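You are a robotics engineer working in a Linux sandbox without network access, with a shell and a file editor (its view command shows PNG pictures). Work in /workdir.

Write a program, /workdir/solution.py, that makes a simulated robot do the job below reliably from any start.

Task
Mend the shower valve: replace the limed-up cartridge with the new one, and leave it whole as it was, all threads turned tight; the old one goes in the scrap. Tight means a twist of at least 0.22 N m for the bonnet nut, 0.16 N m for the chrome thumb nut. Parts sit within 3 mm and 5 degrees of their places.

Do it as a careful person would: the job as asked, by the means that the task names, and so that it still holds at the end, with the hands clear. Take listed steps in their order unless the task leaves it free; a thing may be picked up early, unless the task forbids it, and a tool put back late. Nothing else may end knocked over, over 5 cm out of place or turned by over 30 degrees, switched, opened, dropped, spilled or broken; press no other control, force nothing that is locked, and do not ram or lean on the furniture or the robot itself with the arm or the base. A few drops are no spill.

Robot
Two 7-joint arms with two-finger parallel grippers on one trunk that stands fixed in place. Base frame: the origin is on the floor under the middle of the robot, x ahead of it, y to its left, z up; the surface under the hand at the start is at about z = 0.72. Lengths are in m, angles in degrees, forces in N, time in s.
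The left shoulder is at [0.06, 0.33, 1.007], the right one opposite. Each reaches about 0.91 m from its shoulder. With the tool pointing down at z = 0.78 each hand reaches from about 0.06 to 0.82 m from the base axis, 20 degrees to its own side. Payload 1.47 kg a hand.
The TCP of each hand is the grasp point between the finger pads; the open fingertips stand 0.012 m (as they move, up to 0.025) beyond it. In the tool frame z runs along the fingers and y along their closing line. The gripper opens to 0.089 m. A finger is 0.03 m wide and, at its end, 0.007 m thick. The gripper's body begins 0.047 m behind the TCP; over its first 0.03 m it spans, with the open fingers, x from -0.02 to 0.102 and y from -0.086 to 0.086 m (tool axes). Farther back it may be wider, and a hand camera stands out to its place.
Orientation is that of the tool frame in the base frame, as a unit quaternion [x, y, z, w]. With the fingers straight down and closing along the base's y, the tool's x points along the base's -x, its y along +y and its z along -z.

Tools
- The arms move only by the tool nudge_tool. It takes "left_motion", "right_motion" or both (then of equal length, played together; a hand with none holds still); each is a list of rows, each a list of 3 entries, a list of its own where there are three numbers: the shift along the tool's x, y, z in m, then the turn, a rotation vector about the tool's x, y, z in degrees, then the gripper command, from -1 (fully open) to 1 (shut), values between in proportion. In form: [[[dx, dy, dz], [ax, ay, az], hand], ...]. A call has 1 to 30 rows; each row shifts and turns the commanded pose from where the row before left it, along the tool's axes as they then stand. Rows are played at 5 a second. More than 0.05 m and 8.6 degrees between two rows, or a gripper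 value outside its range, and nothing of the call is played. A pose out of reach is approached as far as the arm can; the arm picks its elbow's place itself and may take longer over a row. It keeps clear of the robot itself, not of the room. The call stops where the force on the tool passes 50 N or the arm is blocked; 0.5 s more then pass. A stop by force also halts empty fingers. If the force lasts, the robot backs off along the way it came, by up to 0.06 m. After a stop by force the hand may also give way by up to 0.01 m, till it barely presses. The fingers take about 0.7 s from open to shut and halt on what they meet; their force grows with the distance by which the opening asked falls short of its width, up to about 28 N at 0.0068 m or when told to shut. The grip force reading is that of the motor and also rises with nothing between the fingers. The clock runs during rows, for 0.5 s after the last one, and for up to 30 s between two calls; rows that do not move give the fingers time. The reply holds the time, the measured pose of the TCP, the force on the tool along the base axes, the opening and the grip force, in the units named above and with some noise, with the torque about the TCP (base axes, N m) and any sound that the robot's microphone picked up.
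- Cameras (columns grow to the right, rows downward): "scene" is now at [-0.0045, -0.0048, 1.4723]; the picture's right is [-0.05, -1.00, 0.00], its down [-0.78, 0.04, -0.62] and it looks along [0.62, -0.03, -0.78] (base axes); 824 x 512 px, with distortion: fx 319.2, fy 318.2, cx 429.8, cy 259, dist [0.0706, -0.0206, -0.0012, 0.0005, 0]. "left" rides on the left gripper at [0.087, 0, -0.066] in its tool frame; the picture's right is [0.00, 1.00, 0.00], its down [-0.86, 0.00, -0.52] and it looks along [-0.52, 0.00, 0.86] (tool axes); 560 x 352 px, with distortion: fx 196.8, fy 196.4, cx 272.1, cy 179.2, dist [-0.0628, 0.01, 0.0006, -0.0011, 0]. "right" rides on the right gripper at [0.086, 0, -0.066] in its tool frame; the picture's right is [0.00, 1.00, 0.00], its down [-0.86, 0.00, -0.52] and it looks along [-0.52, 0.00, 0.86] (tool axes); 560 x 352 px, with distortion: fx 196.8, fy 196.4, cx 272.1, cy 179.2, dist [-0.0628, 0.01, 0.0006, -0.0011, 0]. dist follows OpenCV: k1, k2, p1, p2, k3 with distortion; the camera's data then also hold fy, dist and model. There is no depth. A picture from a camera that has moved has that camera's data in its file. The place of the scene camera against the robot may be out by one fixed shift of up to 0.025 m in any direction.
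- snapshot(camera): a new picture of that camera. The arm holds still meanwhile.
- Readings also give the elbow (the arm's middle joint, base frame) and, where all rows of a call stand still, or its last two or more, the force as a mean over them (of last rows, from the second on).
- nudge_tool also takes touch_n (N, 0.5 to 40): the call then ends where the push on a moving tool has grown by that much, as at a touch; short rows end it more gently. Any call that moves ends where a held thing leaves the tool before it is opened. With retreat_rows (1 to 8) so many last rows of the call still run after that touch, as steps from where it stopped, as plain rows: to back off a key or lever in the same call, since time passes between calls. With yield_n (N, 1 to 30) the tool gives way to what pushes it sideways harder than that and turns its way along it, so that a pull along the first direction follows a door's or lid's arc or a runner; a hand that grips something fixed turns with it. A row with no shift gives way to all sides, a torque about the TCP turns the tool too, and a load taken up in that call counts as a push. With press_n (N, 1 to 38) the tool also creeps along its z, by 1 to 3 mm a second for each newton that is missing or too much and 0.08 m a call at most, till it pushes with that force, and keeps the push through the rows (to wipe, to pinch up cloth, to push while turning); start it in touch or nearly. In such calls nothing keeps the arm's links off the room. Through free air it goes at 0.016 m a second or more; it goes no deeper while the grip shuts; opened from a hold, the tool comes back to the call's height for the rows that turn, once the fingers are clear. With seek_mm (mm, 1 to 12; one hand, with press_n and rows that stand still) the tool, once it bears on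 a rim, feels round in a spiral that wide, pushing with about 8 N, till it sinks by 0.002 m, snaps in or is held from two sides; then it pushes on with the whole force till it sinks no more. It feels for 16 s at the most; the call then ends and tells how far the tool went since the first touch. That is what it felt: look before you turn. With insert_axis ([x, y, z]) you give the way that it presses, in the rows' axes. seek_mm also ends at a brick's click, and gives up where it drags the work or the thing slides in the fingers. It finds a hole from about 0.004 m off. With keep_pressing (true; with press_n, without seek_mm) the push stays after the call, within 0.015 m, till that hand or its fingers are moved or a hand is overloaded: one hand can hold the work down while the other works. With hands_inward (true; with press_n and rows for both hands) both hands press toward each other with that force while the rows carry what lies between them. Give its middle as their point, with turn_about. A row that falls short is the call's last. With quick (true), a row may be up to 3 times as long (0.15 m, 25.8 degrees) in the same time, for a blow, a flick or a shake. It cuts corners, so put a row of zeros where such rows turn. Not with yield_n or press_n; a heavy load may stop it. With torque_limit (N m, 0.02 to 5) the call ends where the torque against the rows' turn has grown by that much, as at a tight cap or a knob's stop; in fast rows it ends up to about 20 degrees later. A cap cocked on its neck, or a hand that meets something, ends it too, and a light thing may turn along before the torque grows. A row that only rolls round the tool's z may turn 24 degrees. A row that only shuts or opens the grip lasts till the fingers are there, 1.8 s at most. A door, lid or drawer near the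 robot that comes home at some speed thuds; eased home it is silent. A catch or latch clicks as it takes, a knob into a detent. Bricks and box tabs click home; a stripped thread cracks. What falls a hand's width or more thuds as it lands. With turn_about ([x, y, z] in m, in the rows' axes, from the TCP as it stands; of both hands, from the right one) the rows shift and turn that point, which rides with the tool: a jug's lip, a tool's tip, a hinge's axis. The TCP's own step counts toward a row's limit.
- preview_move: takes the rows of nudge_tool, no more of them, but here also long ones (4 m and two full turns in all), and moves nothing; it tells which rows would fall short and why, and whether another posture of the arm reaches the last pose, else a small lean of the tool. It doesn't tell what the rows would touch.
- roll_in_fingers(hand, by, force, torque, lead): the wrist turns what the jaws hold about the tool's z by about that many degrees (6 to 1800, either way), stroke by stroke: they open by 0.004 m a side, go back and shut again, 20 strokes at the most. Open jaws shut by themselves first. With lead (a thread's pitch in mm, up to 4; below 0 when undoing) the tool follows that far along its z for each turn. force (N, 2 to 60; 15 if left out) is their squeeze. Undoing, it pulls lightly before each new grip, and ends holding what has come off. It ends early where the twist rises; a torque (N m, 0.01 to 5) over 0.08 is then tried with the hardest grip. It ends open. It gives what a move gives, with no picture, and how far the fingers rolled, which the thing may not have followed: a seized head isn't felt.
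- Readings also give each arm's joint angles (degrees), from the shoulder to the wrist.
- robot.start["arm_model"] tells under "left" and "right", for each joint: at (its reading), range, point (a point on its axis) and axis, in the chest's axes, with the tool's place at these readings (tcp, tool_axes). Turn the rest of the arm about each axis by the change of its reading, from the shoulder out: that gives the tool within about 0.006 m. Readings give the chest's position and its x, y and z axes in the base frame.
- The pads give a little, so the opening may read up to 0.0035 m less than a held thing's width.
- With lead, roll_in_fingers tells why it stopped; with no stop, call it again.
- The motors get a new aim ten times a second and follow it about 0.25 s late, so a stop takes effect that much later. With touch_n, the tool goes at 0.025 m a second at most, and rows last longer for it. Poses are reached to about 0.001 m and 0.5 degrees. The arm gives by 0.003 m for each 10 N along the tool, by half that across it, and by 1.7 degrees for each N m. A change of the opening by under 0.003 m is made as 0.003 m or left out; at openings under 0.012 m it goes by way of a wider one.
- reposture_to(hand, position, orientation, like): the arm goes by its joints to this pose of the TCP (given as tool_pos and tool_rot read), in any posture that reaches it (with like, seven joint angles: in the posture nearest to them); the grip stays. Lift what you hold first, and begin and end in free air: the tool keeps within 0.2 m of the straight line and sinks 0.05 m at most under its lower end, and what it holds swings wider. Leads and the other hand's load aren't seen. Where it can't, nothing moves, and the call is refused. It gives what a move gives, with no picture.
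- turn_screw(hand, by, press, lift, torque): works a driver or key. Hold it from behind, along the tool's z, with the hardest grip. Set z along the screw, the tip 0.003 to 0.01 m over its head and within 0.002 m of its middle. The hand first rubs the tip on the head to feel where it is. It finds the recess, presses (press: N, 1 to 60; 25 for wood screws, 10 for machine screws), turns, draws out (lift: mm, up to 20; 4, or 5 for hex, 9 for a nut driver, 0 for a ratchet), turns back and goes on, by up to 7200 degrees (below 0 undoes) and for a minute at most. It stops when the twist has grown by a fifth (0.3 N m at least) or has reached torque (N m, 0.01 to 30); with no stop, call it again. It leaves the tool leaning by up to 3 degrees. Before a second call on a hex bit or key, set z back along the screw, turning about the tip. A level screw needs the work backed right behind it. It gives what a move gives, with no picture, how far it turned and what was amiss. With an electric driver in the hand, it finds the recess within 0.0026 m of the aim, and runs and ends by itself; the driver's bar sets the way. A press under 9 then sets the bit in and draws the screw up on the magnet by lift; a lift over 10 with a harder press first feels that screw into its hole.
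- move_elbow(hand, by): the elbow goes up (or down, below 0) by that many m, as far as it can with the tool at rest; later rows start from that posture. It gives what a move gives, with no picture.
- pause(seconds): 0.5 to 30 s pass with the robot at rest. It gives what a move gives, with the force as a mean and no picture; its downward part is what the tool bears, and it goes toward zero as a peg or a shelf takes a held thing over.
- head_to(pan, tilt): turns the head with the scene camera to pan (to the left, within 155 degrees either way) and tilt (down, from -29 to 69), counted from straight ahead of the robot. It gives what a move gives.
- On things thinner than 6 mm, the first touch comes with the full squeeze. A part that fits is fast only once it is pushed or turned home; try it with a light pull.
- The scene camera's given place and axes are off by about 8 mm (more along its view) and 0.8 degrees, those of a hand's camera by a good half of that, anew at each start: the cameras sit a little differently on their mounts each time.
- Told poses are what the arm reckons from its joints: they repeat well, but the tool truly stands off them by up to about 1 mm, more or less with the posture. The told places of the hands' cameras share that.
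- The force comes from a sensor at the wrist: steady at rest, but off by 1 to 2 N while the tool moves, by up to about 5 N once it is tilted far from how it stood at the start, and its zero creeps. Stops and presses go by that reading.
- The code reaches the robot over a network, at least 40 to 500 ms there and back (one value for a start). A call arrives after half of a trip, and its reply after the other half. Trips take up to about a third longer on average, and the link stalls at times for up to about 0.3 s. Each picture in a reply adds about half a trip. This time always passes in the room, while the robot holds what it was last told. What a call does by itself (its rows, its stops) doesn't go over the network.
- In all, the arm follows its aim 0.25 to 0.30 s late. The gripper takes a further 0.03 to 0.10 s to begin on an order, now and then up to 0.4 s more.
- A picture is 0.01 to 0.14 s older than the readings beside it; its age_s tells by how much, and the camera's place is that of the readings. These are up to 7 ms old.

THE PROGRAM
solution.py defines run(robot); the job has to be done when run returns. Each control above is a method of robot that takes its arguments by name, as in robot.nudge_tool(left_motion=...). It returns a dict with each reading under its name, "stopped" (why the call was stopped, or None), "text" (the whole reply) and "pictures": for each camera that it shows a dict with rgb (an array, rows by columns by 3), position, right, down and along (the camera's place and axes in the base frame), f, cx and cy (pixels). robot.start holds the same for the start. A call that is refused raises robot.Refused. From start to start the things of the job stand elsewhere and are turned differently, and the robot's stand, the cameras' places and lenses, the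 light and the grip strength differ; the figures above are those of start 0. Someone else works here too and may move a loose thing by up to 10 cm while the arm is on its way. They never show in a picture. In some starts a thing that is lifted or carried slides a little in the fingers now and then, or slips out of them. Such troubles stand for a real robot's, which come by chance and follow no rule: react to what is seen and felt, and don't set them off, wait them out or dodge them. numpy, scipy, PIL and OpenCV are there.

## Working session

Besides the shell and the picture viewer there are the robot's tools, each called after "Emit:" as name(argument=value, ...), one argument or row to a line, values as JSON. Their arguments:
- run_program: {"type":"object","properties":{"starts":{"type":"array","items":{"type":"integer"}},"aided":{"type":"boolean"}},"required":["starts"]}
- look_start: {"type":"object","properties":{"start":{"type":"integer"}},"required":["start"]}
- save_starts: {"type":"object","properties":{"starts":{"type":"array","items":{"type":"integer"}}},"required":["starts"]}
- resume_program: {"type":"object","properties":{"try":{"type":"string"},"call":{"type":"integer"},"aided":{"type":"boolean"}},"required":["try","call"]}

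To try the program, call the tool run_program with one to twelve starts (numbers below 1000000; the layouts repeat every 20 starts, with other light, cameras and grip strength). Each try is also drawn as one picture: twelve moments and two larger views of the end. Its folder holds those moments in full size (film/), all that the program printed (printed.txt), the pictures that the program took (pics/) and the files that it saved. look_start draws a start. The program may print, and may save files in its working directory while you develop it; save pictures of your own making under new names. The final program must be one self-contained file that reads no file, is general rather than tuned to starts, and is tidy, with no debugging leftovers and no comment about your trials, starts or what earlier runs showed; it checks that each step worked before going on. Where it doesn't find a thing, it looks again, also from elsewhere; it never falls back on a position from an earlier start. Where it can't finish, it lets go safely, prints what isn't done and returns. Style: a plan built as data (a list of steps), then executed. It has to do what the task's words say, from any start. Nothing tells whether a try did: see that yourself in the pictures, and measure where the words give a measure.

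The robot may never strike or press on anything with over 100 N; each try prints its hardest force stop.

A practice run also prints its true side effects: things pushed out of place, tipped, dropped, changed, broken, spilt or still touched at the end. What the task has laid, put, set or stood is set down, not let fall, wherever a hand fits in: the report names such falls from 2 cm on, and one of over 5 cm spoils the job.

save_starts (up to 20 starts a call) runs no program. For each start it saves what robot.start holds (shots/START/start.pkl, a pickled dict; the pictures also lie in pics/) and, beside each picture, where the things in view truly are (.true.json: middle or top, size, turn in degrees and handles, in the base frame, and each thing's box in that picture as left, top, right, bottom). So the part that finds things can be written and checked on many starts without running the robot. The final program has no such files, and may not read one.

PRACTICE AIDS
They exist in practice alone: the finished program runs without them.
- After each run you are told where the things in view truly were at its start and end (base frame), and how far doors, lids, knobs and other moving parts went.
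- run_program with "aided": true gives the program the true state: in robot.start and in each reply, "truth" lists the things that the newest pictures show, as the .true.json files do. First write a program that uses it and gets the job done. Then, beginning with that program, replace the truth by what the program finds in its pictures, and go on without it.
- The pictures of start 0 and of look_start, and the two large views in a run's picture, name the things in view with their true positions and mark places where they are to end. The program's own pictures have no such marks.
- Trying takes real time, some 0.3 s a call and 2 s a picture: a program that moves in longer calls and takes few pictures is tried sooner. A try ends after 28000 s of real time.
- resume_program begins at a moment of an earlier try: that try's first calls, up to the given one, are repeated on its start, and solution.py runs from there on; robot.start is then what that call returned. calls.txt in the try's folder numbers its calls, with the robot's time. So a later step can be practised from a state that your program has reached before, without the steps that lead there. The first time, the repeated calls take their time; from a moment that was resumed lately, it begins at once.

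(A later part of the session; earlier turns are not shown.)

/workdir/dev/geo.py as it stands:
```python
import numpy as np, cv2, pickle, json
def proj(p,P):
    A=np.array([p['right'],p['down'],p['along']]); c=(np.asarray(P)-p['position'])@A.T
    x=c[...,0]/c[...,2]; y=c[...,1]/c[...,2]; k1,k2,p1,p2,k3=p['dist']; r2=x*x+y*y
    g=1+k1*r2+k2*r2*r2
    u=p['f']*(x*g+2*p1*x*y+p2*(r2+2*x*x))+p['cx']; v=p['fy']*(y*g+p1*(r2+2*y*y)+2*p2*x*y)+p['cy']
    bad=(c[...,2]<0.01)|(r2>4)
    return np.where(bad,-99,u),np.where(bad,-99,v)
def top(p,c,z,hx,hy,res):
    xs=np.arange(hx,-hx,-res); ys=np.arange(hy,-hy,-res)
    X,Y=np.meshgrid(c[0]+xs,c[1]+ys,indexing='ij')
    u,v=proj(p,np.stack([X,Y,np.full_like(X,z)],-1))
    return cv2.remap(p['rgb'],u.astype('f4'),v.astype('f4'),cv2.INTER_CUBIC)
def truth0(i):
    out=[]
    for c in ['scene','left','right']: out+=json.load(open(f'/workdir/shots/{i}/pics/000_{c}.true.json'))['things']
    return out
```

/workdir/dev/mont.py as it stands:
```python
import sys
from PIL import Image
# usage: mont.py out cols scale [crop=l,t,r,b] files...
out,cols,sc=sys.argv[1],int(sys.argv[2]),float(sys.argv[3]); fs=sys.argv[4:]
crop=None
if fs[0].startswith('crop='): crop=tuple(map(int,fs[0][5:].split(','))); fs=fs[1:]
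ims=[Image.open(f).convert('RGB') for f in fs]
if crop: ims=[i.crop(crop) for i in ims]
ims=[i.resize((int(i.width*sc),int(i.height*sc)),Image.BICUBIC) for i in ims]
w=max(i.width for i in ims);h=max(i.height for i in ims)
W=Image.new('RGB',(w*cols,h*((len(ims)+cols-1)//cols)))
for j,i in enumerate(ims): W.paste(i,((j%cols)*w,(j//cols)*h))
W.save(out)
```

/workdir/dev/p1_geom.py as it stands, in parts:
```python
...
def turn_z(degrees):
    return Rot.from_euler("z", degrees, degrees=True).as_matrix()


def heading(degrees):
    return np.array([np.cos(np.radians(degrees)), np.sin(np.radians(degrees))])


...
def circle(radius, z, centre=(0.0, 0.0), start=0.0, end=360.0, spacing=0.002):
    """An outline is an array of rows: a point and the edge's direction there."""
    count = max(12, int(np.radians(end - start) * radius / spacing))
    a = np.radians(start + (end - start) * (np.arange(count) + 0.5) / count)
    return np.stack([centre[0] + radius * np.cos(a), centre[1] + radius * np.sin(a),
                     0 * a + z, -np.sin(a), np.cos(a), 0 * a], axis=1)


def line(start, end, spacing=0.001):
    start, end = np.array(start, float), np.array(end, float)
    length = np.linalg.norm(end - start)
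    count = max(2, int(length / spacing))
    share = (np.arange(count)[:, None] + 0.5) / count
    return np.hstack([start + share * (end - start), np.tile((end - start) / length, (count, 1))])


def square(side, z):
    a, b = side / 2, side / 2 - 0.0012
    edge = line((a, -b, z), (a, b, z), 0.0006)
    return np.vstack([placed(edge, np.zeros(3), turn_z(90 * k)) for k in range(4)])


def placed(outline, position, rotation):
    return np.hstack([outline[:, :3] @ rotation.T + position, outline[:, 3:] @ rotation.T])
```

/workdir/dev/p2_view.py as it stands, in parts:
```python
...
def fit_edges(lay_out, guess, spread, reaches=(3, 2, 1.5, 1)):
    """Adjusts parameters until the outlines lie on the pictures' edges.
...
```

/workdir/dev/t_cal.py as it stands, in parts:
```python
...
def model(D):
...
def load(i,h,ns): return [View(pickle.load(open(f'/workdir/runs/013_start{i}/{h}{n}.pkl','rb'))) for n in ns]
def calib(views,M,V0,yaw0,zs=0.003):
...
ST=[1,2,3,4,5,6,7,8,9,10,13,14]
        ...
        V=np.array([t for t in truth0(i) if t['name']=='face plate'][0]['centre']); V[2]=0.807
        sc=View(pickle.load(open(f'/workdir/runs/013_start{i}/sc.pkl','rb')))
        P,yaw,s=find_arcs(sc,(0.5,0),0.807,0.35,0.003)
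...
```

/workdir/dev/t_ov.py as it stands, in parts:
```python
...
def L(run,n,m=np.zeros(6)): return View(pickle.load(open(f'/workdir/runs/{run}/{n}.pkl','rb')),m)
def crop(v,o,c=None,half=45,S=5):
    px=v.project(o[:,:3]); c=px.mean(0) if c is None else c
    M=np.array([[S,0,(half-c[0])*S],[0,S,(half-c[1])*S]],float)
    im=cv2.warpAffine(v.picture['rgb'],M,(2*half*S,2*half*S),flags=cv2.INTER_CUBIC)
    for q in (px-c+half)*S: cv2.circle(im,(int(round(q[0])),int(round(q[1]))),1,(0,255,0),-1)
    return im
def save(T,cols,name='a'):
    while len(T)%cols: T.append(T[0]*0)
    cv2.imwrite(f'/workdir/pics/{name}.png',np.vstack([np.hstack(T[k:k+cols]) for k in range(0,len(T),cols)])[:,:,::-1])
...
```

View /workdir/pics/a.png

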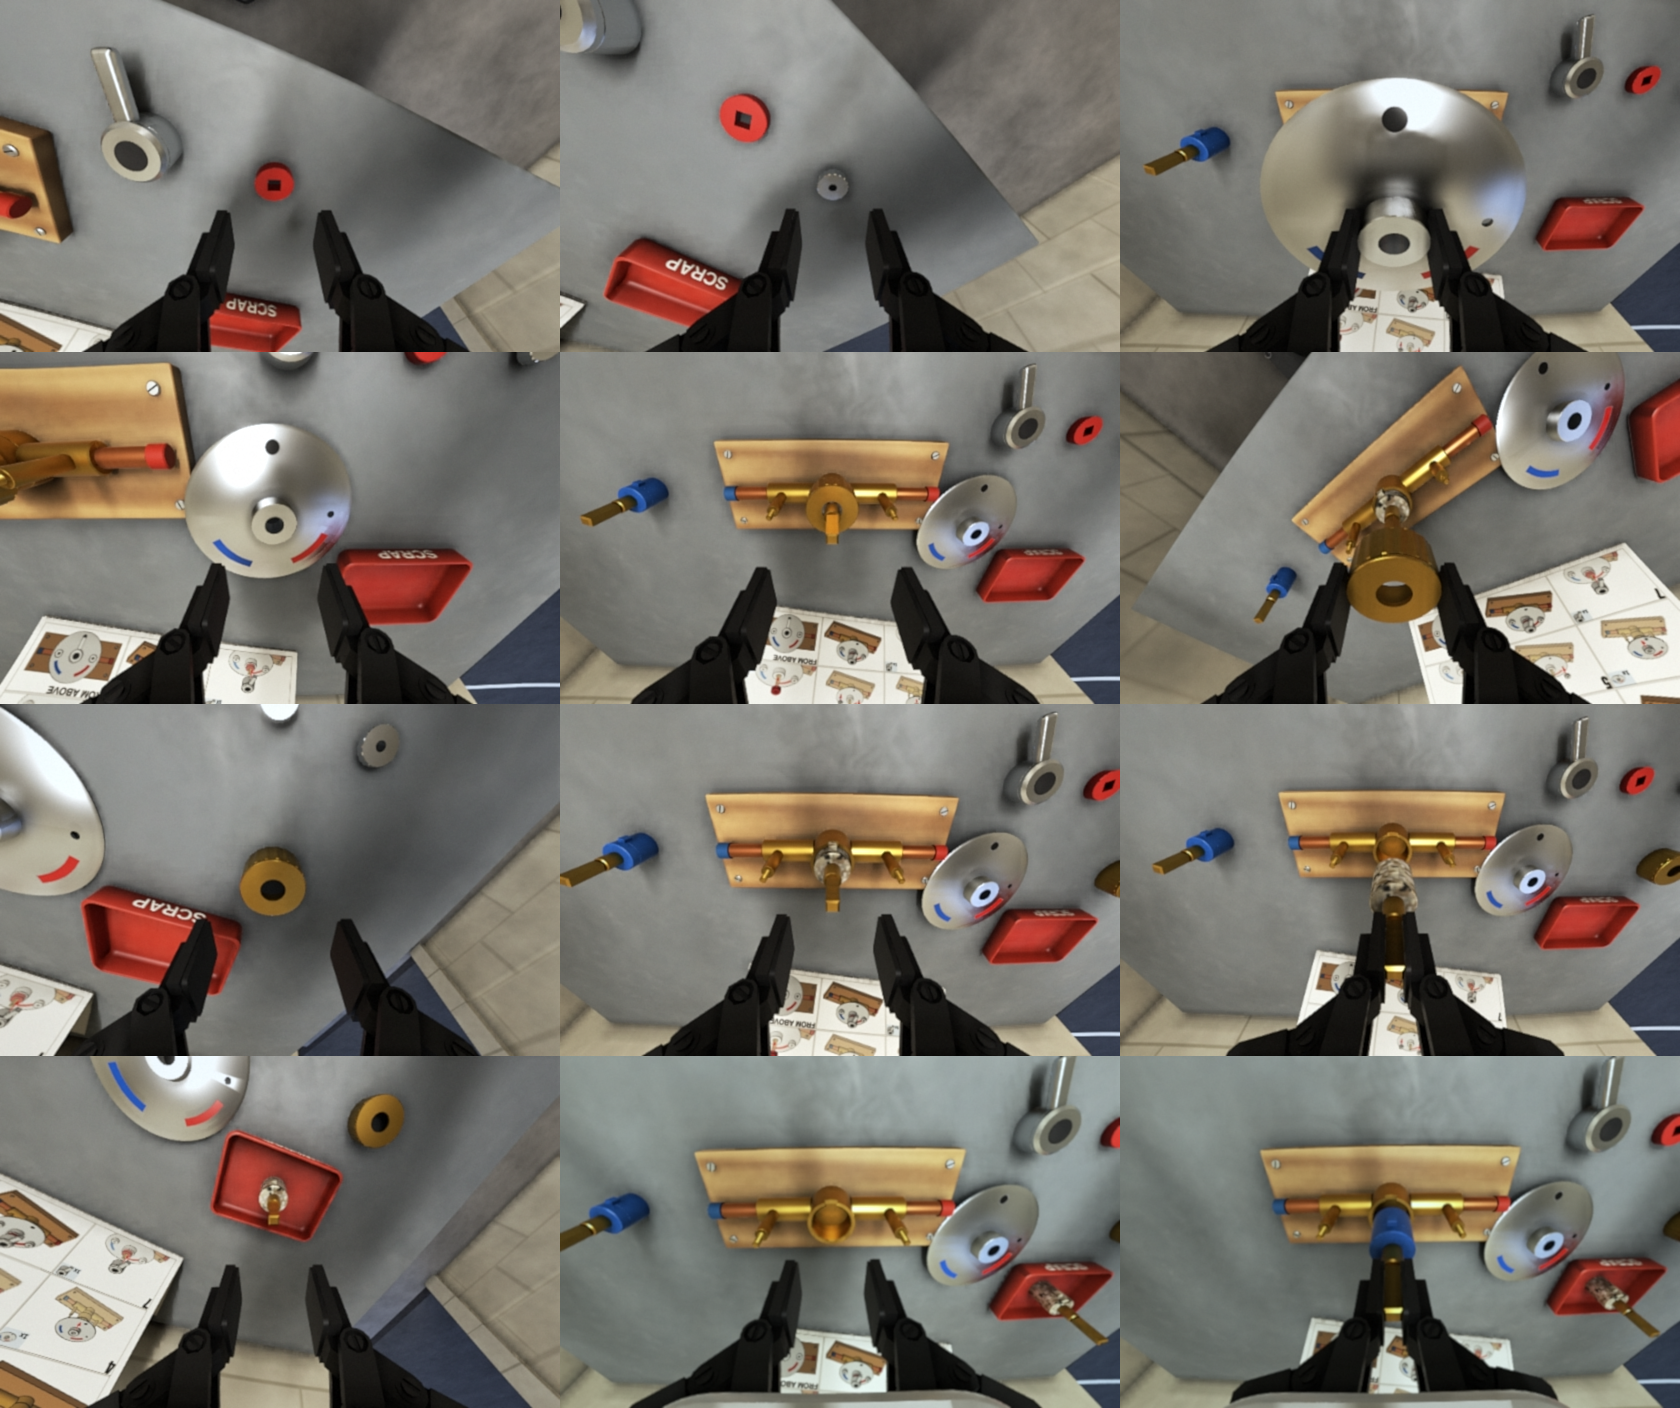

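```bash
cd /workdir/dev; cat > t_j7.py <<'E'
import pickle,glob,numpy as np
from scipy.spatial.transform import Rotation as Rot
s=pickle.load(open('/workdir/shots/0/start.pkl','rb'))
for h in('left','right'): print(h,[j['range'] for j in (s['arm_model'][h]['joints'] if 'joints' in s['arm_model'][h] else [])], list(s['arm_model'][h])[:10])
D=np.diag([-1.,1,-1])
for h,sd in(('left',1),('right',-1)):
    X=[]
    for f in glob.glob('/workdir/runs/0*/*.pkl'):
        d=pickle.load(open(f,'rb'))
        if 'readings' not in d: continue
        r=d['readings']
        if h+'_tool_pos' not in r: continue
        p=np.array(r[h+'_tool_pos']);R=Rot.from_quat(r[h+'_tool_rot']).as_matrix()@D
        if R[2,2]<0.99: continue
        yaw=np.degrees(np.arctan2(R[1,0],R[0,0]))*sd; j7=r[h+'_joint angles'][6]
        b=np.degrees(np.arctan2(sd*p[1]-0.33,p[0]-0.06)); rr=np.hypot(sd*p[1]-0.33,p[0]-0.06)
        X.append((b,rr,p[2],(j7-yaw+150+180)%360-180-150))
    X=np.unique(np.round(X,2),axis=0)
    A=np.c_[np.ones(len(X)),X[:,0],X[:,1]-0.55,X[:,2]-0.9]; c=np.linalg.lstsq(A,X[:,3],rcond=None)[0]
    print(h,len(X),c.round(2),np.percentile(X[:,3]-A@c,[0,5,50,95,100]).round(1),X[:,0].min(),X[:,0].max(),X[:,3].min(),X[:,3].max())
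E
python3 t_j7.py
cat > t_sub.py <<'E'
from t_ov import *
import itertools
M=model(D)
res={}
for i in ST[:8]:
  V=np.array([t for t in truth0(i) if t['name']=='face plate'][0]['centre']); V[2]=0.807
  for h in('left','right'):
    vs=load(i,h,range(8))
    p8,*_=calib(vs,M,V+[0.005,-0.004,0],2,0.0002)
    for sub in [(0,2,4,7),(1,2,5,7),(0,3,5,7),(0,2,3,5,7),(2,5,7),(0,1,2,4)]:
        p,q,*_=calib([vs[k] for k in sub],M,V+[0.005,-0.004,0],2,0.0002)
        # error of locating a thing on the table under the tool from TCP z .81
        def loc(m):
            cam=np.array([0.0865,0,-0.066]); A=np.array([[0,1,0],[-.855,0,-.52],[-.52,0,.855]])
            return cam+m[:3]@A, Rot.from_rotvec(m[3:]).as_matrix()@A
        c0,A0=loc(p8[4:]);c1,A1=loc(p[4:]); t=np.array([0.02,0,0.08]); d=A1.T@(A0@(t-c0)); e=c1+d*(t[2]-c1[2])/d[2]-t
        res.setdefault(sub,[]).append([*(p[:2]-p8[:2]),*e[:2]])
for k,v in res.items(): print(k,(np.sqrt(np.mean(np.square(v),0))*1000).round(2),(np.abs(v).max(0)*1000).round(2))
E
time python3 t_sub.py
```

```text
left [] ['at', 'range', 'point', 'axis', 'slides', 'tcp', 'tool_axes']
right [] ['at', 'range', 'point', 'axis', 'slides', 'tcp', 'tool_axes']
left 224 [-175.88   -0.8   -38.86   16.86] [-37.3 -19.8  -0.4  19.2  22.1] -56.94 18.63 -215.8 -120.16
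right 225 [-180.67   -0.79  -77.73   97.53] [-34.6 -14.1   0.4  10.5  44.1] -56.91 19.83 -201.27 -123.45
(0, 2, 4, 7) [0.06 0.04 0.07 0.04] [0.12 0.08 0.13 0.06]
(1, 2, 5, 7) [0.07 0.05 0.06 0.03] [0.17 0.12 0.13 0.06]
(0, 3, 5, 7) [0.09 0.04 0.09 0.07] [0.18 0.08 0.2  0.12]
(0, 2, 3, 5, 7) [0.07 0.04 0.09 0.03] [0.12 0.06 0.19 0.1 ]
(2, 5, 7) [0.08 0.05 0.1  0.09] [0.18 0.13 0.23 0.17]
(0, 1, 2, 4) [0.06 0.07 0.09 0.12] [0.12 0.2  0.24 0.22]
real	1m58.949s
user	1m57.927s
sys	0m0.252s
```

```bash
cd /workdir/dev; python3 -c "
import pickle
s=pickle.load(open('/workdir/shots/0/start.pkl','rb'))
print(s['arm_model']['left']['range']); print([k for k in s])
"; cat ../runs/011_start0/printed.txt | cut -c1-230 | tail -60
```

```text
[[-175.0, 175.0], [-116.0, 118.0], [-175.0, 175.0], [-3.0, 181.0], [-175.0, 175.0], [-95.0, 178.0], [-175.0, 175.0]]
['stopped', 'text', 'time_s', 'left_tool_pos', 'left_tool_rot', 'left_wrist_force', 'left_wrist_torque', 'left_finger_gap', 'left_gripper_force', 'left_joint angles', 'left_elbow', 'right_tool_pos', 'right_tool_rot', 'right_wrist_force', 'right_wrist_torque', 'right_finger_gap', 'right_gripper_force', 'right_joint angles', 'right_elbow', 'chest position', 'chest axes', 'head pan, tilt', 'pictures', 'arm_model']
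   truth j21 chrome thumb nut [0.525, 0.01, 0.817] [0.024, 0.024, 0.014] y20.0 t0; chrome thumb nut [0.446, 0.421, 0.727] [0.024, 0.024, 0.014] y130.0 t0
#251 roll {'by': 1800, 'force': 20, 'lead': 1.0, 'torque': 0.22} p 0.5241 0.0099 0.8363 e -0.8 -0.5 -41.0 F -0.1 0.2 0.6 T -0.03 -0.03 -0.02 g 0.0364 0.1 j7 -167.2
    >> fingers rolled: 930.0 | strokes: 6
   truth j21 chrome thumb nut [0.525, 0.01, 0.815] [0.024, 0.024, 0.014] y169.0 t0; chrome thumb nut [0.446, 0.421, 0.727] [0.024, 0.024, 0.014] y130.0 t0
#253 roll {'by': 1800, 'force': 20, 'lead': 1.0, 'torque': 0.22} p 0.524 0.0099 0.8364 e 0.4 0.8 117.1 F -0.2 0.3 0.6 T -0.03 -0.04 -0.02 g 0.0376 0.0 j7 -22.2
    >> fingers rolled: 20.0 | strokes: 2 | stopped: the twist at the wrist rose to the torque asked for
   truth j21 chrome thumb nut [0.525, 0.01, 0.814] [0.024, 0.024, 0.014] y147.0 t0; chrome thumb nut [0.446, 0.421, 0.727] [0.024, 0.024, 0.014] y130.0 t0
#255 jaws p 0.524 0.01 0.8364 e 0.4 0.8 117.1 F 0.0 0.6 0.6 T -0.03 0.02 0.08 g 0.0241 27.5 j7 -22.2
#257 tw p 0.524 0.01 0.8364 e 0.4 0.8 116.7 F -0.2 0.3 0.4 T 0.07 -0.11 0.06 g 0.0241 28.5 j7 -22.5
#259 tw p 0.5239 0.01 0.8364 e 0.4 0.8 116.1 F -0.2 0.2 0.5 T 0.06 -0.09 0.04 g 0.0241 27.7 j7 -22.9
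#261 tw p 0.5239 0.01 0.8364 e 0.3 0.9 115.7 F -0.4 0.2 0.6 T 0.04 -0.04 0.16 g 0.0241 28.0 j7 -23.3
#263 tw p 0.5239 0.01 0.8364 e 0.3 0.8 115.2 F -0.2 0.0 0.5 T 0.04 0.02 0.13 g 0.0241 27.6 j7 -23.7
#265 tw p 0.5239 0.0101 0.8364 e 0.3 0.8 114.4 F -0.4 -0.2 0.6 T 0.02 -0.15 0.03 g 0.0244 28.0 j7 -24.5
#267 tw p 0.5239 0.0101 0.8364 e 0.2 0.8 114.1 F -0.2 -0.2 0.6 T 0.04 -0.04 0.17 g 0.0244 28.4 j7 -24.8
#269 tw p 0.5239 0.0101 0.8364 e 0.2 0.8 113.7 F -0.5 -0.2 0.6 T 0.0 -0.07 0.16 g 0.0244 27.5 j7 -25.1
#271 tw p 0.5239 0.0101 0.8364 e 0.2 0.8 112.8 F -0.4 -0.3 0.6 T 0.01 -0.17 0.04 g 0.0244 28.2 j7 -25.8
#272 jaws p 0.5239 0.0101 0.8364 e 0.2 0.8 112.8 F -0.2 -0.2 0.6 T 0.04 -0.04 -0.02 g 0.0396 0.0 j7 -25.8
#277 at nut (1) p 0.4464 0.4209 0.7468 e -0.0 -0.1 39.7 F -0.1 0.2 0.8 T -0.01 -0.03 -0.02 g 0.0396 0.0 j7 -151.1
#278 jaws p 0.4461 0.421 0.7468 e -0.0 -0.1 39.7 F -0.1 0.1 1.1 T 0.0 -0.02 -0.03 g 0.0241 27.8 j7 -151.2
#284 over (2) p 0.5258 -0.1096 0.8518 e 0.0 0.0 -60.3 F 0.1 0.2 0.3 T -0.02 0.01 -0.02 g 0.0241 27.4 j7 157.8
   truth j00 chrome thumb nut [0.525, 0.01, 0.814] [0.024, 0.024, 0.014] y145.0 t0; chrome thumb nut [0.526, -0.109, 0.832] [0.024, 0.024, 0.014] y30.0 t0
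#286 on thread p 0.5254 -0.1103 0.8461 e 0.0 0.0 -60.3 F -0.3 -0.6 1.4 T -0.01 0.0 -0.02 g 0.0241 27.9 j7 157.8
    >> stopped in row 9 (left hand): touch
   truth j10 chrome thumb nut [0.525, 0.01, 0.814] [0.024, 0.024, 0.014] y145.0 t0; chrome thumb nut [0.526, -0.109, 0.826] [0.024, 0.024, 0.014] y30.0 t0
#288 roll {'by': 1800, 'force': 20, 'lead': 1.0, 'torque': 0.22} p 0.5244 -0.11 0.8401 e 0.3 -0.2 -11.7 F -0.1 -0.1 0.6 T 0.02 -0.03 -0.03 g 0.0364 0.1 j7 -131.8
    >> fingers rolled: 1210.0 | strokes: 7
   truth j20 chrome thumb nut [0.525, 0.01, 0.814] [0.024, 0.024, 0.014] y145.0 t0; chrome thumb nut [0.525, -0.11, 0.818] [0.024, 0.024, 0.014] y-101.0 t0
#290 roll {'by': 1800, 'force': 20, 'lead': 1.0, 'torque': 0.22} p 0.524 -0.1101 0.8394 e 0.3 -0.0 -41.6 F 0.0 0.1 0.8 T 0.0 0.0 -0.04 g 0.0372 0.0 j7 -160.2
    >> fingers rolled: 930.0 | strokes: 6
   truth j20 chrome thumb nut [0.525, 0.01, 0.814] [0.024, 0.024, 0.014] y145.0 t0; chrome thumb nut [0.525, -0.11, 0.815] [0.024, 0.024, 0.014] y49.0 t0
#292 roll {'by': 1800, 'force': 20, 'lead': 1.0, 'torque': 0.22} p 0.5243 -0.11 0.8391 e 0.1 -0.3 35.2 F -0.1 0.0 0.9 T 0.0 -0.03 -0.04 g 0.0376 0.0 j7 -89.2
    >> fingers rolled: 308.0 | strokes: 4 | stopped: the twist at the wrist rose to the torque asked for
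   truth j20 chrome thumb nut [0.525, 0.01, 0.814] [0.024, 0.024, 0.014] y145.0 t0; chrome thumb nut [0.525, -0.11, 0.814] [0.024, 0.024, 0.014] y65.0 t0
#294 jaws p 0.5243 -0.11 0.8391 e 0.1 -0.3 35.2 F 0.9 -1.2 1.0 T 0.0 0.0 -0.08 g 0.0241 28.3 j7 -89.2
#296 tw p 0.5243 -0.11 0.839 e 0.2 -0.3 34.7 F -0.8 1.0 1.7 T -0.03 -0.07 0.14 g 0.0241 28.4 j7 -89.5
#298 tw p 0.5243 -0.11 0.839 e 0.3 -0.3 34.2 F 0.3 -0.8 1.0 T -0.13 -0.12 0.09 g 0.0241 27.5 j7 -89.9
#300 tw p 0.5243 -0.11 0.839 e 0.3 -0.3 33.8 F 0.3 -0.3 1.0 T 0.16 0.06 0.08 g 0.0241 27.6 j7 -90.3
#302 tw p 0.5244 -0.11 0.839 e 0.3 -0.3 33.0 F -0.5 1.1 1.4 T -0.07 -0.04 0.18 g 0.0244 27.9 j7 -91.1
#304 tw p 0.5244 -0.11 0.839 e 0.3 -0.3 32.6 F -0.8 1.1 1.6 T -0.03 -0.02 0.18 g 0.0244 27.9 j7 -91.4
#306 tw p 0.5244 -0.11 0.8389 e 0.3 -0.3 32.2 F -0.7 0.9 1.0 T -0.15 -0.08 0.15 g 0.0244 28.6 j7 -91.8
#308 tw p 0.5245 -0.11 0.8389 e 0.3 -0.3 31.5 F -0.1 0.3 1.2 T 0.2 0.04 0.12 g 0.0244 27.5 j7 -92.5
#310 tw p 0.5245 -0.11 0.8389 e 0.2 -0.4 31.2 F -0.1 0.0 1.1 T 0.2 0.03 0.09 g 0.0244 27.8 j7 -92.8
#311 jaws p 0.5245 -0.11 0.8389 e 0.4 -0.5 30.9 F 0.0 0.0 0.7 T 0.01 -0.03 -0.03 g 0.0396 0.0 j7 -93.1
#317 at ring (2) p 0.445 0.2699 0.7463 e -0.0 -0.1 19.7 F -0.2 0.3 0.8 T -0.04 -0.04 -0.03 g 0.0497 0.0 j7 -142.9
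#318 jaws p 0.445 0.27 0.7464 e -0.0 -0.1 19.7 F -0.2 0.4 0.8 T -0.04 -0.06 -0.03 g 0.0316 28.0 j7 -142.9
#323 over (2) p 0.5248 -0.0501 0.8898 e 0.0 0.0 -0.2 F 0.2 0.2 0.6 T -0.01 0.02 -0.03 g 0.0316 26.8 j7 -128.1
   truth k0 stop ring [0.525, -0.05, 0.869] [0.032, 0.032, 0.011] y-90.0 t0
#325 ring on p 0.5252 -0.0499 0.8508 e 0.0 0.0 -0.2 F -0.2 0.2 1.4 T -0.03 -0.06 -0.03 g 0.0316 28.9 j7 -126.9
    >> stopped in row 28 (left hand): touch
   truth k1 stop ring [0.525, -0.05, 0.83] [0.032, 0.032, 0.011] y-90.0 t0
#327 jaws p 0.5252 -0.0499 0.8508 e 0.0 0.0 -0.2 F -0.2 0.3 1.1 T -0.03 -0.05 -0.03 g 0.0497 0.0 j7 -126.9
#332 at handle (2) p 0.4451 0.1699 0.7456 e -0.3 0.2 20.1 F 0.1 0.1 1.1 T 0.0 0.0 -0.03 g 0.0595 0.1 j7 -124.2
#333 jaws p 0.4442 0.1703 0.7456 e -0.2 0.2 20.1 F 0.1 0.1 1.0 T 0.04 -0.02 -0.03 g 0.0436 27.7 j7 -124.1
#339 over (2) p 0.5246 -0.0507 0.89 e 0.1 -0.0 0.1 F -0.2 0.1 -0.5 T 0.0 -0.04 -0.03 g 0.0436 27.9 j7 -127.3
   truth k2 shower handle [0.505, -0.051, 0.879] [0.044, 0.084, 0.03] y-90.0 t0
#341 handle on p 0.5249 -0.0507 0.861 e 0.1 -0.0 0.2 F 0.2 -0.3 1.1 T -0.05 -0.03 -0.02 g 0.0436 28.0 j7 -126.4
    >> stopped in row 27 (left hand): touch
   truth k3 shower handle [0.505, -0.051, 0.85] [0.044, 0.084, 0.03] y-90.0 t0
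#343 jaws p 0.5249 -0.0506 0.861 e 0.1 -0.0 0.2 F -0.1 0.2 0.9 T -0.01 -0.03 -0.03 g 0.0601 0.1 j7 -126.4
   truth k4 new cartridge [0.523, -0.05, 0.806] [0.035, 0.039, 0.1] y-90.0 t0; face plate [0.525, -0.051, 0.814] [0.163, 0.164, 0.02] y-91.0 t0; stop ring [0.525, -0.05, 0.83] [0.032, 0.032, 0.011] y-90.0 t0; shower handle [0.505,
```

```bash
cd /workdir/dev; cat e11.py; cat > t_c1.py <<'E'
from t_ov import *
M=model(D); T=[]
for i in ST:
    V=np.array([t for t in truth0(i) if t['name']=='face plate'][0]['centre'])
    p,*_=calib(load(i,'right',(0,2,4,7)),M,V,0,0.0002); pickle.dump(p,open(f'/tmp/cal{i}right.pkl','wb'))
    t=[t for t in truth0(i) if t['name']=='new cartridge'][0]
    yaw=t['yaw']+90; P=np.array([*(np.array(t['centre'][:2])+0.002*heading(yaw)),0.72])
    if i in (2,4,7,9):
      for n in range(4):
        v=L(f'013_start{i}',f'cart{n}',p[4:])
        T.append(crop(v,placed(line((0,0,0.03),(0,0,0.07),0.02),P,np.eye(3)),half=50,S=4))
save(T,4)
E
python3 t_c1.py
```

```text
def run(robot):
    b = Bot(robot)
    T=robot.start['truth']
    V=np.array([t for t in T if t['name']=='face plate'][0]['centre'][:2])
    C=[t for t in T if t['name']=='new cartridge']
    b.move('right',[0.33,-0.42,1.05],down())
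    b.move('left',[0.33,0.42,1.05],down(20))
    b.snap('scene','sc')
    if not C: C=[t for t in b.truth if t['name']=='new cartridge']
    C=np.array(C[0]['centre'][:2])
    for h,sg in (('left',1),('right',-1)):
        b.spin(h,sg*60)
        for i,(yaw,off,z) in enumerate([(60,0.087,0.95),(90,0.087,0.90),(90,0.0,0.90),(150,0.1,0.98),(180,0.07,0.90),(180,0.0,0.90),(230,0.087,0.90),(270,0.0,0.90)]):
            yaw*=sg
            p=V+off*np.array([np.cos(np.radians(yaw)),np.sin(np.radians(yaw))])
            b.move(h,[*p,z],down(yaw),still=1)
            b.snap(h,'%s%d'%(h,i))
        b.spin(h,sg*120)
        if h=='left':
            b.move(h,[0.33,0.42,1.0],down(120))
    h='right'
    for i,(yaw,off,z) in enumerate([(-150,0.087,0.92),(-150,0.087,0.86),(-150,0.03,0.86),(-60,0.0,0.86)]):
        p=C+off*np.array([np.cos(np.radians(yaw)),np.sin(np.radians(yaw))])
        if i==0: b.move(h,[*p,z],down(yaw))
        if np.linalg.norm(C-V)<0.21: z=max(z,0.9)
        b.move(h,[*p,z],down(yaw),still=1)
        b.snap(h,'cart%d'%i)
```

View /workdir/pics/a.png

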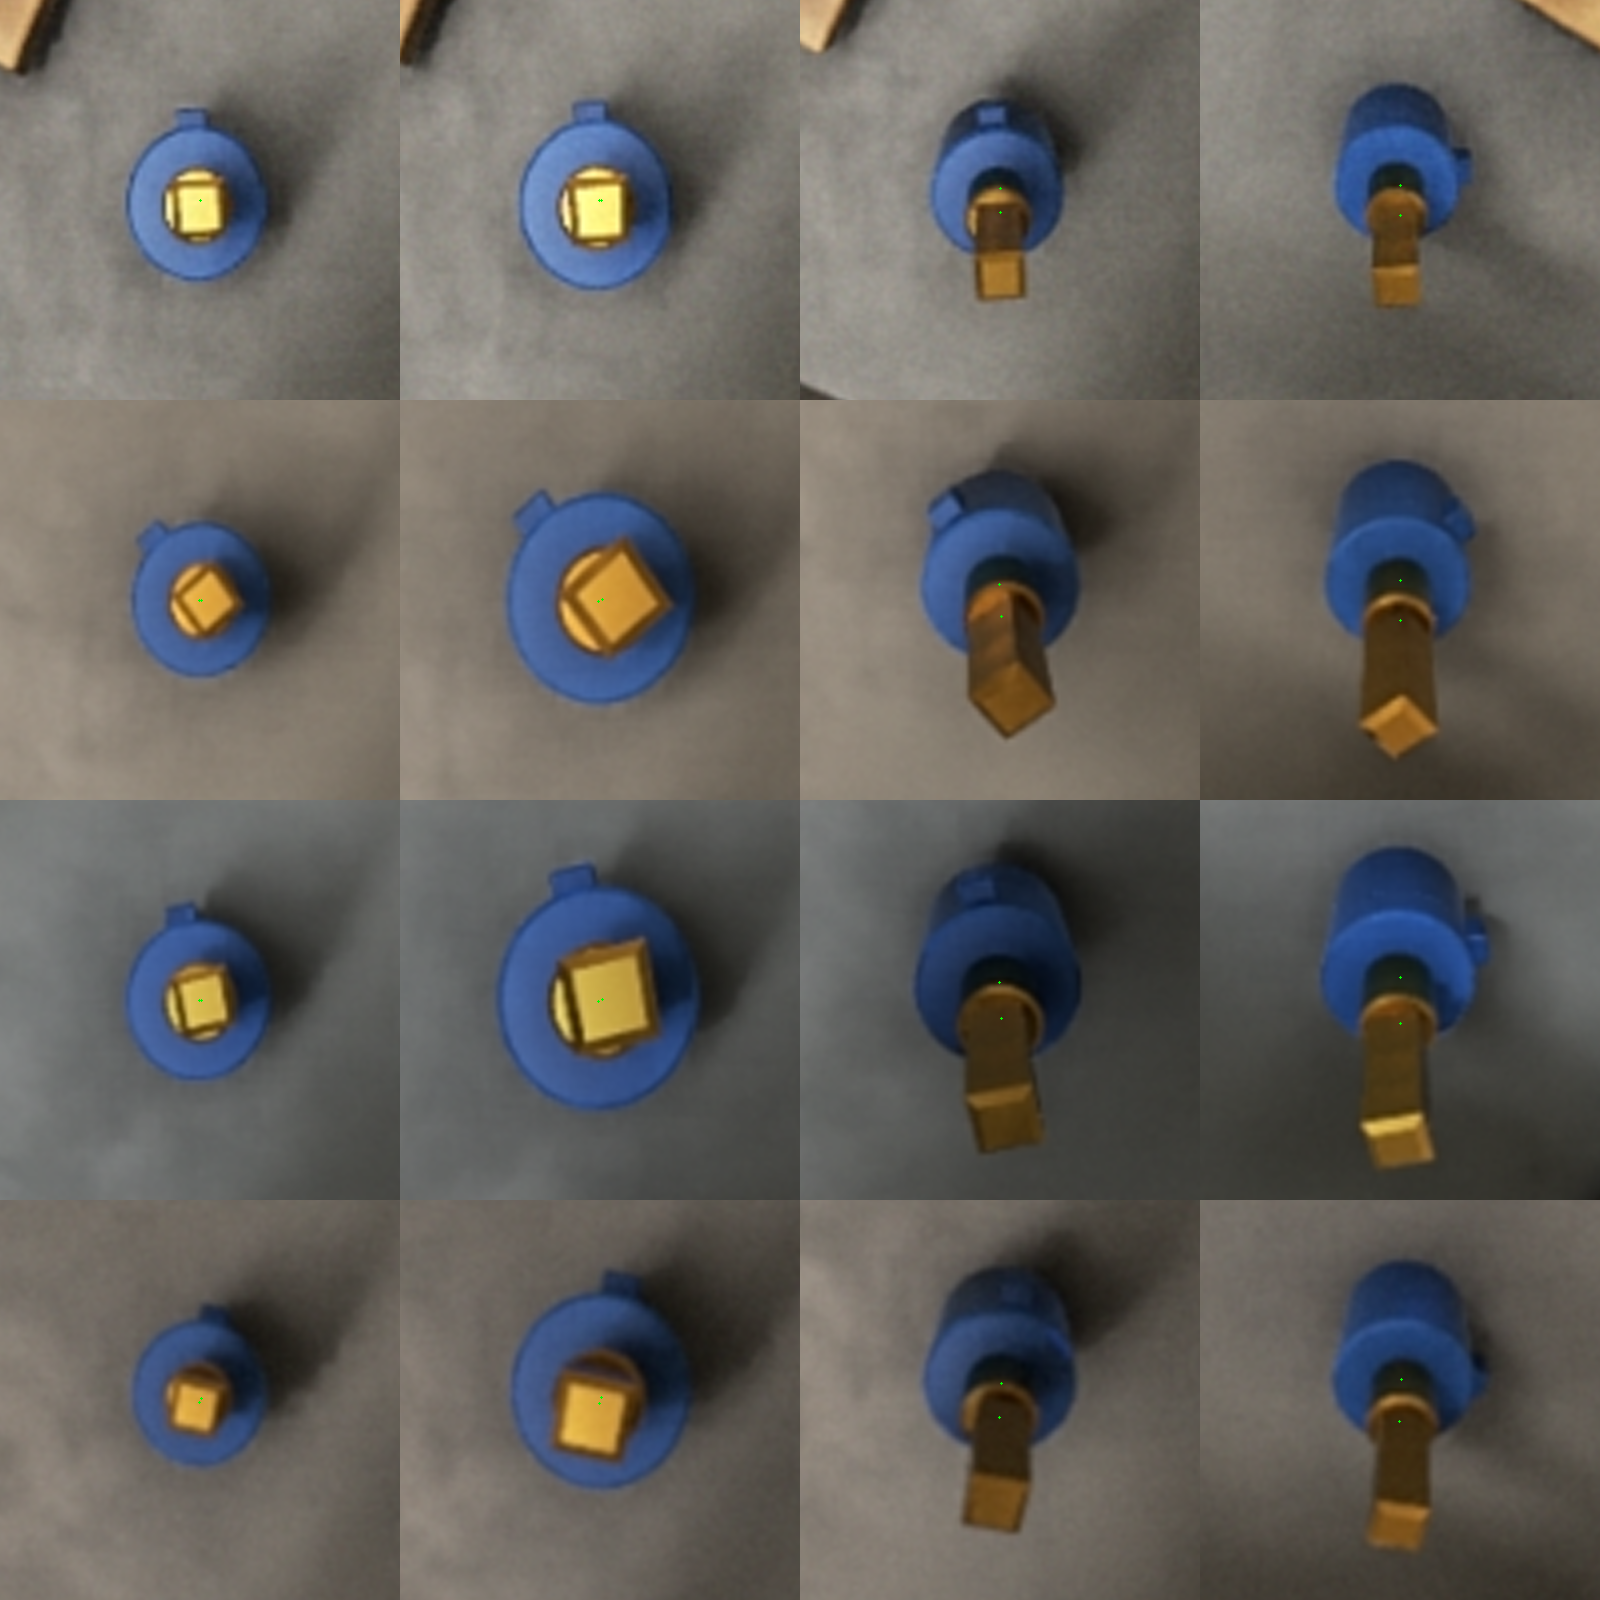

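```bash
cd /workdir/dev; cat > t_c2.py <<'E'
from t_ov import *
def cart(d):
    r,z,lr,lw,lz,s,sz=d
    return np.vstack([circle(0.0175,0)*[r/0.0175,r/0.0175,1,1,1,1]+[0,0,z,0,0,0],square(0.01,0)*[s/.01,s/.01,1,1,1,1]+[0,0,sz,0,0,0]]+[line((-0.0185,k*lw,lz),(-0.021,k*lw,lz)) for k in (1,-1)]+[line((-lr,-0.003,lz),(-lr,0.003,lz))])
for i in ST:
    m=pickle.load(open(f'/tmp/cal{i}right.pkl','rb'))
    t=[t for t in truth0(i) if t['name']=='new cartridge'][0]
    yaw=t['yaw']+90; P=np.array([*(np.array(t['centre'][:2])+0.002*heading(yaw)),0.72])
    vs=[L(f'013_start{i}',f'cart{n}',m[4:]) for n in range(4)]
    g=[P[0],P[1],yaw,0.0175,0.044,0.0215,0.0037,0.035,0.010,0.099]
    r,q=fit_edges(lambda p:[(v,placed(cart(p[3:]),[p[0],p[1],0.72],turn_z(p[2]))) for v in vs],g,[.002,.002,3,.001,.002,.001,.001,.003,.001,.002])
    print(i,((r[:2]-P[:2])*1000).round(1),round(r[2]-yaw,1),(r[3:]*1000).round(1),round(q,2))
E
python3 t_c2.py; cd ../runs; python3 ../dev/mont.py /workdir/pics/a.png 4 2 crop=180,110,370,330 011_start0/i1.png 011_start0/j01.png 011_start0/j11.png 011_start0/k0.png 011_start0/k2.png 010_start0/g5.png 010_start0/h0.png 010_start0/g4.png
```

```text
1 [-0.4 -0.3] 3.5 [17.1 41.  22.   3.4 34.5  8.9 96.2] 0.69
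2 [-1.4  0.8] 0.0 [16.9 44.1 20.9  3.5 36.4  8.8 98.6] 0.76
3 [-0.5  0.5] -0.0 [17.3 43.5 21.3  3.2 34.7  9.5 97.6] 0.77
4 [-0.3 -0.5] -0.0 [17.4 42.2 21.7  3.9 35.1 10.  97.7] 0.78
5 [-0.1  0.2] -0.5 [16.7 40.5 21.6  4.1 34.6 10.  97.6] 0.74
6 [-0.3 -0.3] -0.0 [17.3 42.7 21.8  3.6 35.9 10.  97.8] 0.74
7 [-0.6  0. ] 0.9 [17.4 42.4 21.4  3.5 35.8 10.2 98.1] 0.73
8 [-0.6  0.4] -0.8 [17.4 42.8 21.4  3.7 35.1 10.  98.2] 0.71
9 [0.4 0.5] 0.9 [17.4 42.5 21.5  3.4 35.4 10.1 98.1] 0.77
10 [-0.2  0.2] 1.1 [17.2 41.3 22.   3.8 34.5  8.8 99.8] 0.68
13 [ 0.7 -0.3] 0.8 [17.3 42.4 21.4  3.4 36.4 10.  97.8] 0.7
14 [-0.1  0.8] -0.6 [16.6 42.8 21.3  3.4 34.9  7.7 97.8] 0.8
```

View /workdir/pics/a.png

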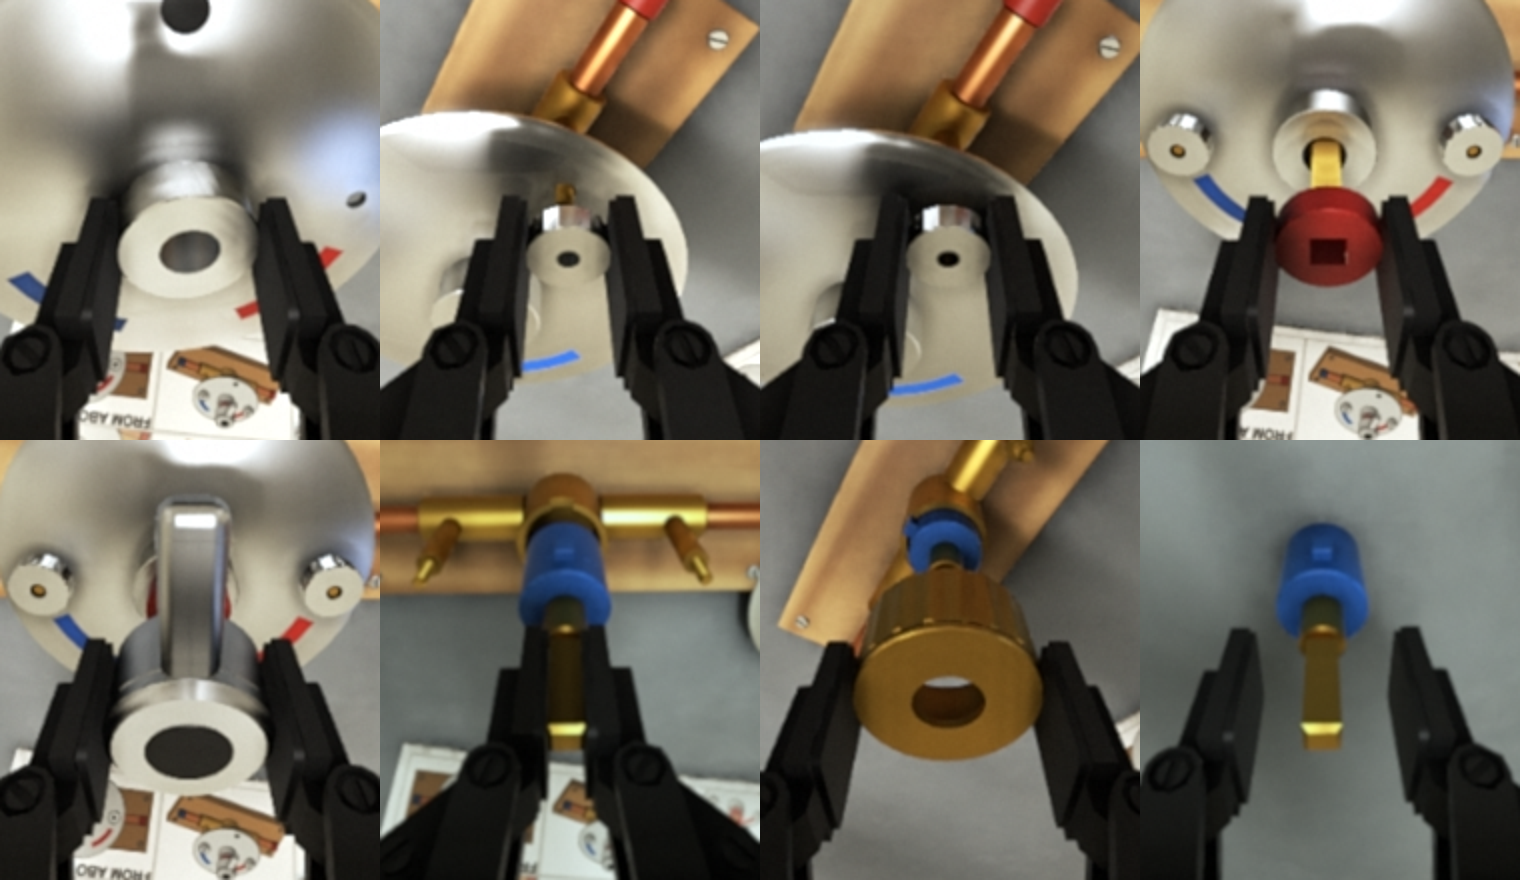

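```bash
cd /workdir/dev; cat > t_l.py <<'E'
from geo import *
T=[]
for i in [1,2,3,4,5,6,7,8,9,10,13,14]:
    p=pickle.load(open(f'/workdir/runs/013_start{i}/sc.pkl','rb'))
    V=np.array([t for t in truth0(i) if t['name']=='face plate'][0]['centre'])
    im=top(p,V+[0.12,0,0],0.72,0.33,0.68,0.003)
    for x in(0,0.1,0.2,0.3): cv2.circle(im,(226,int((0.45-x)/0.003)),2,(0,255,0),-1)
    cv2.putText(im,str(i),(5,20),0,0.7,(255,255,0),2); T.append(im)
cv2.imwrite('/workdir/pics/a.png',np.vstack([np.hstack(T[k:k+3]) for k in range(0,12,3)])[:,:,::-1])
E
python3 t_l.py
```

```text
(no output)
```

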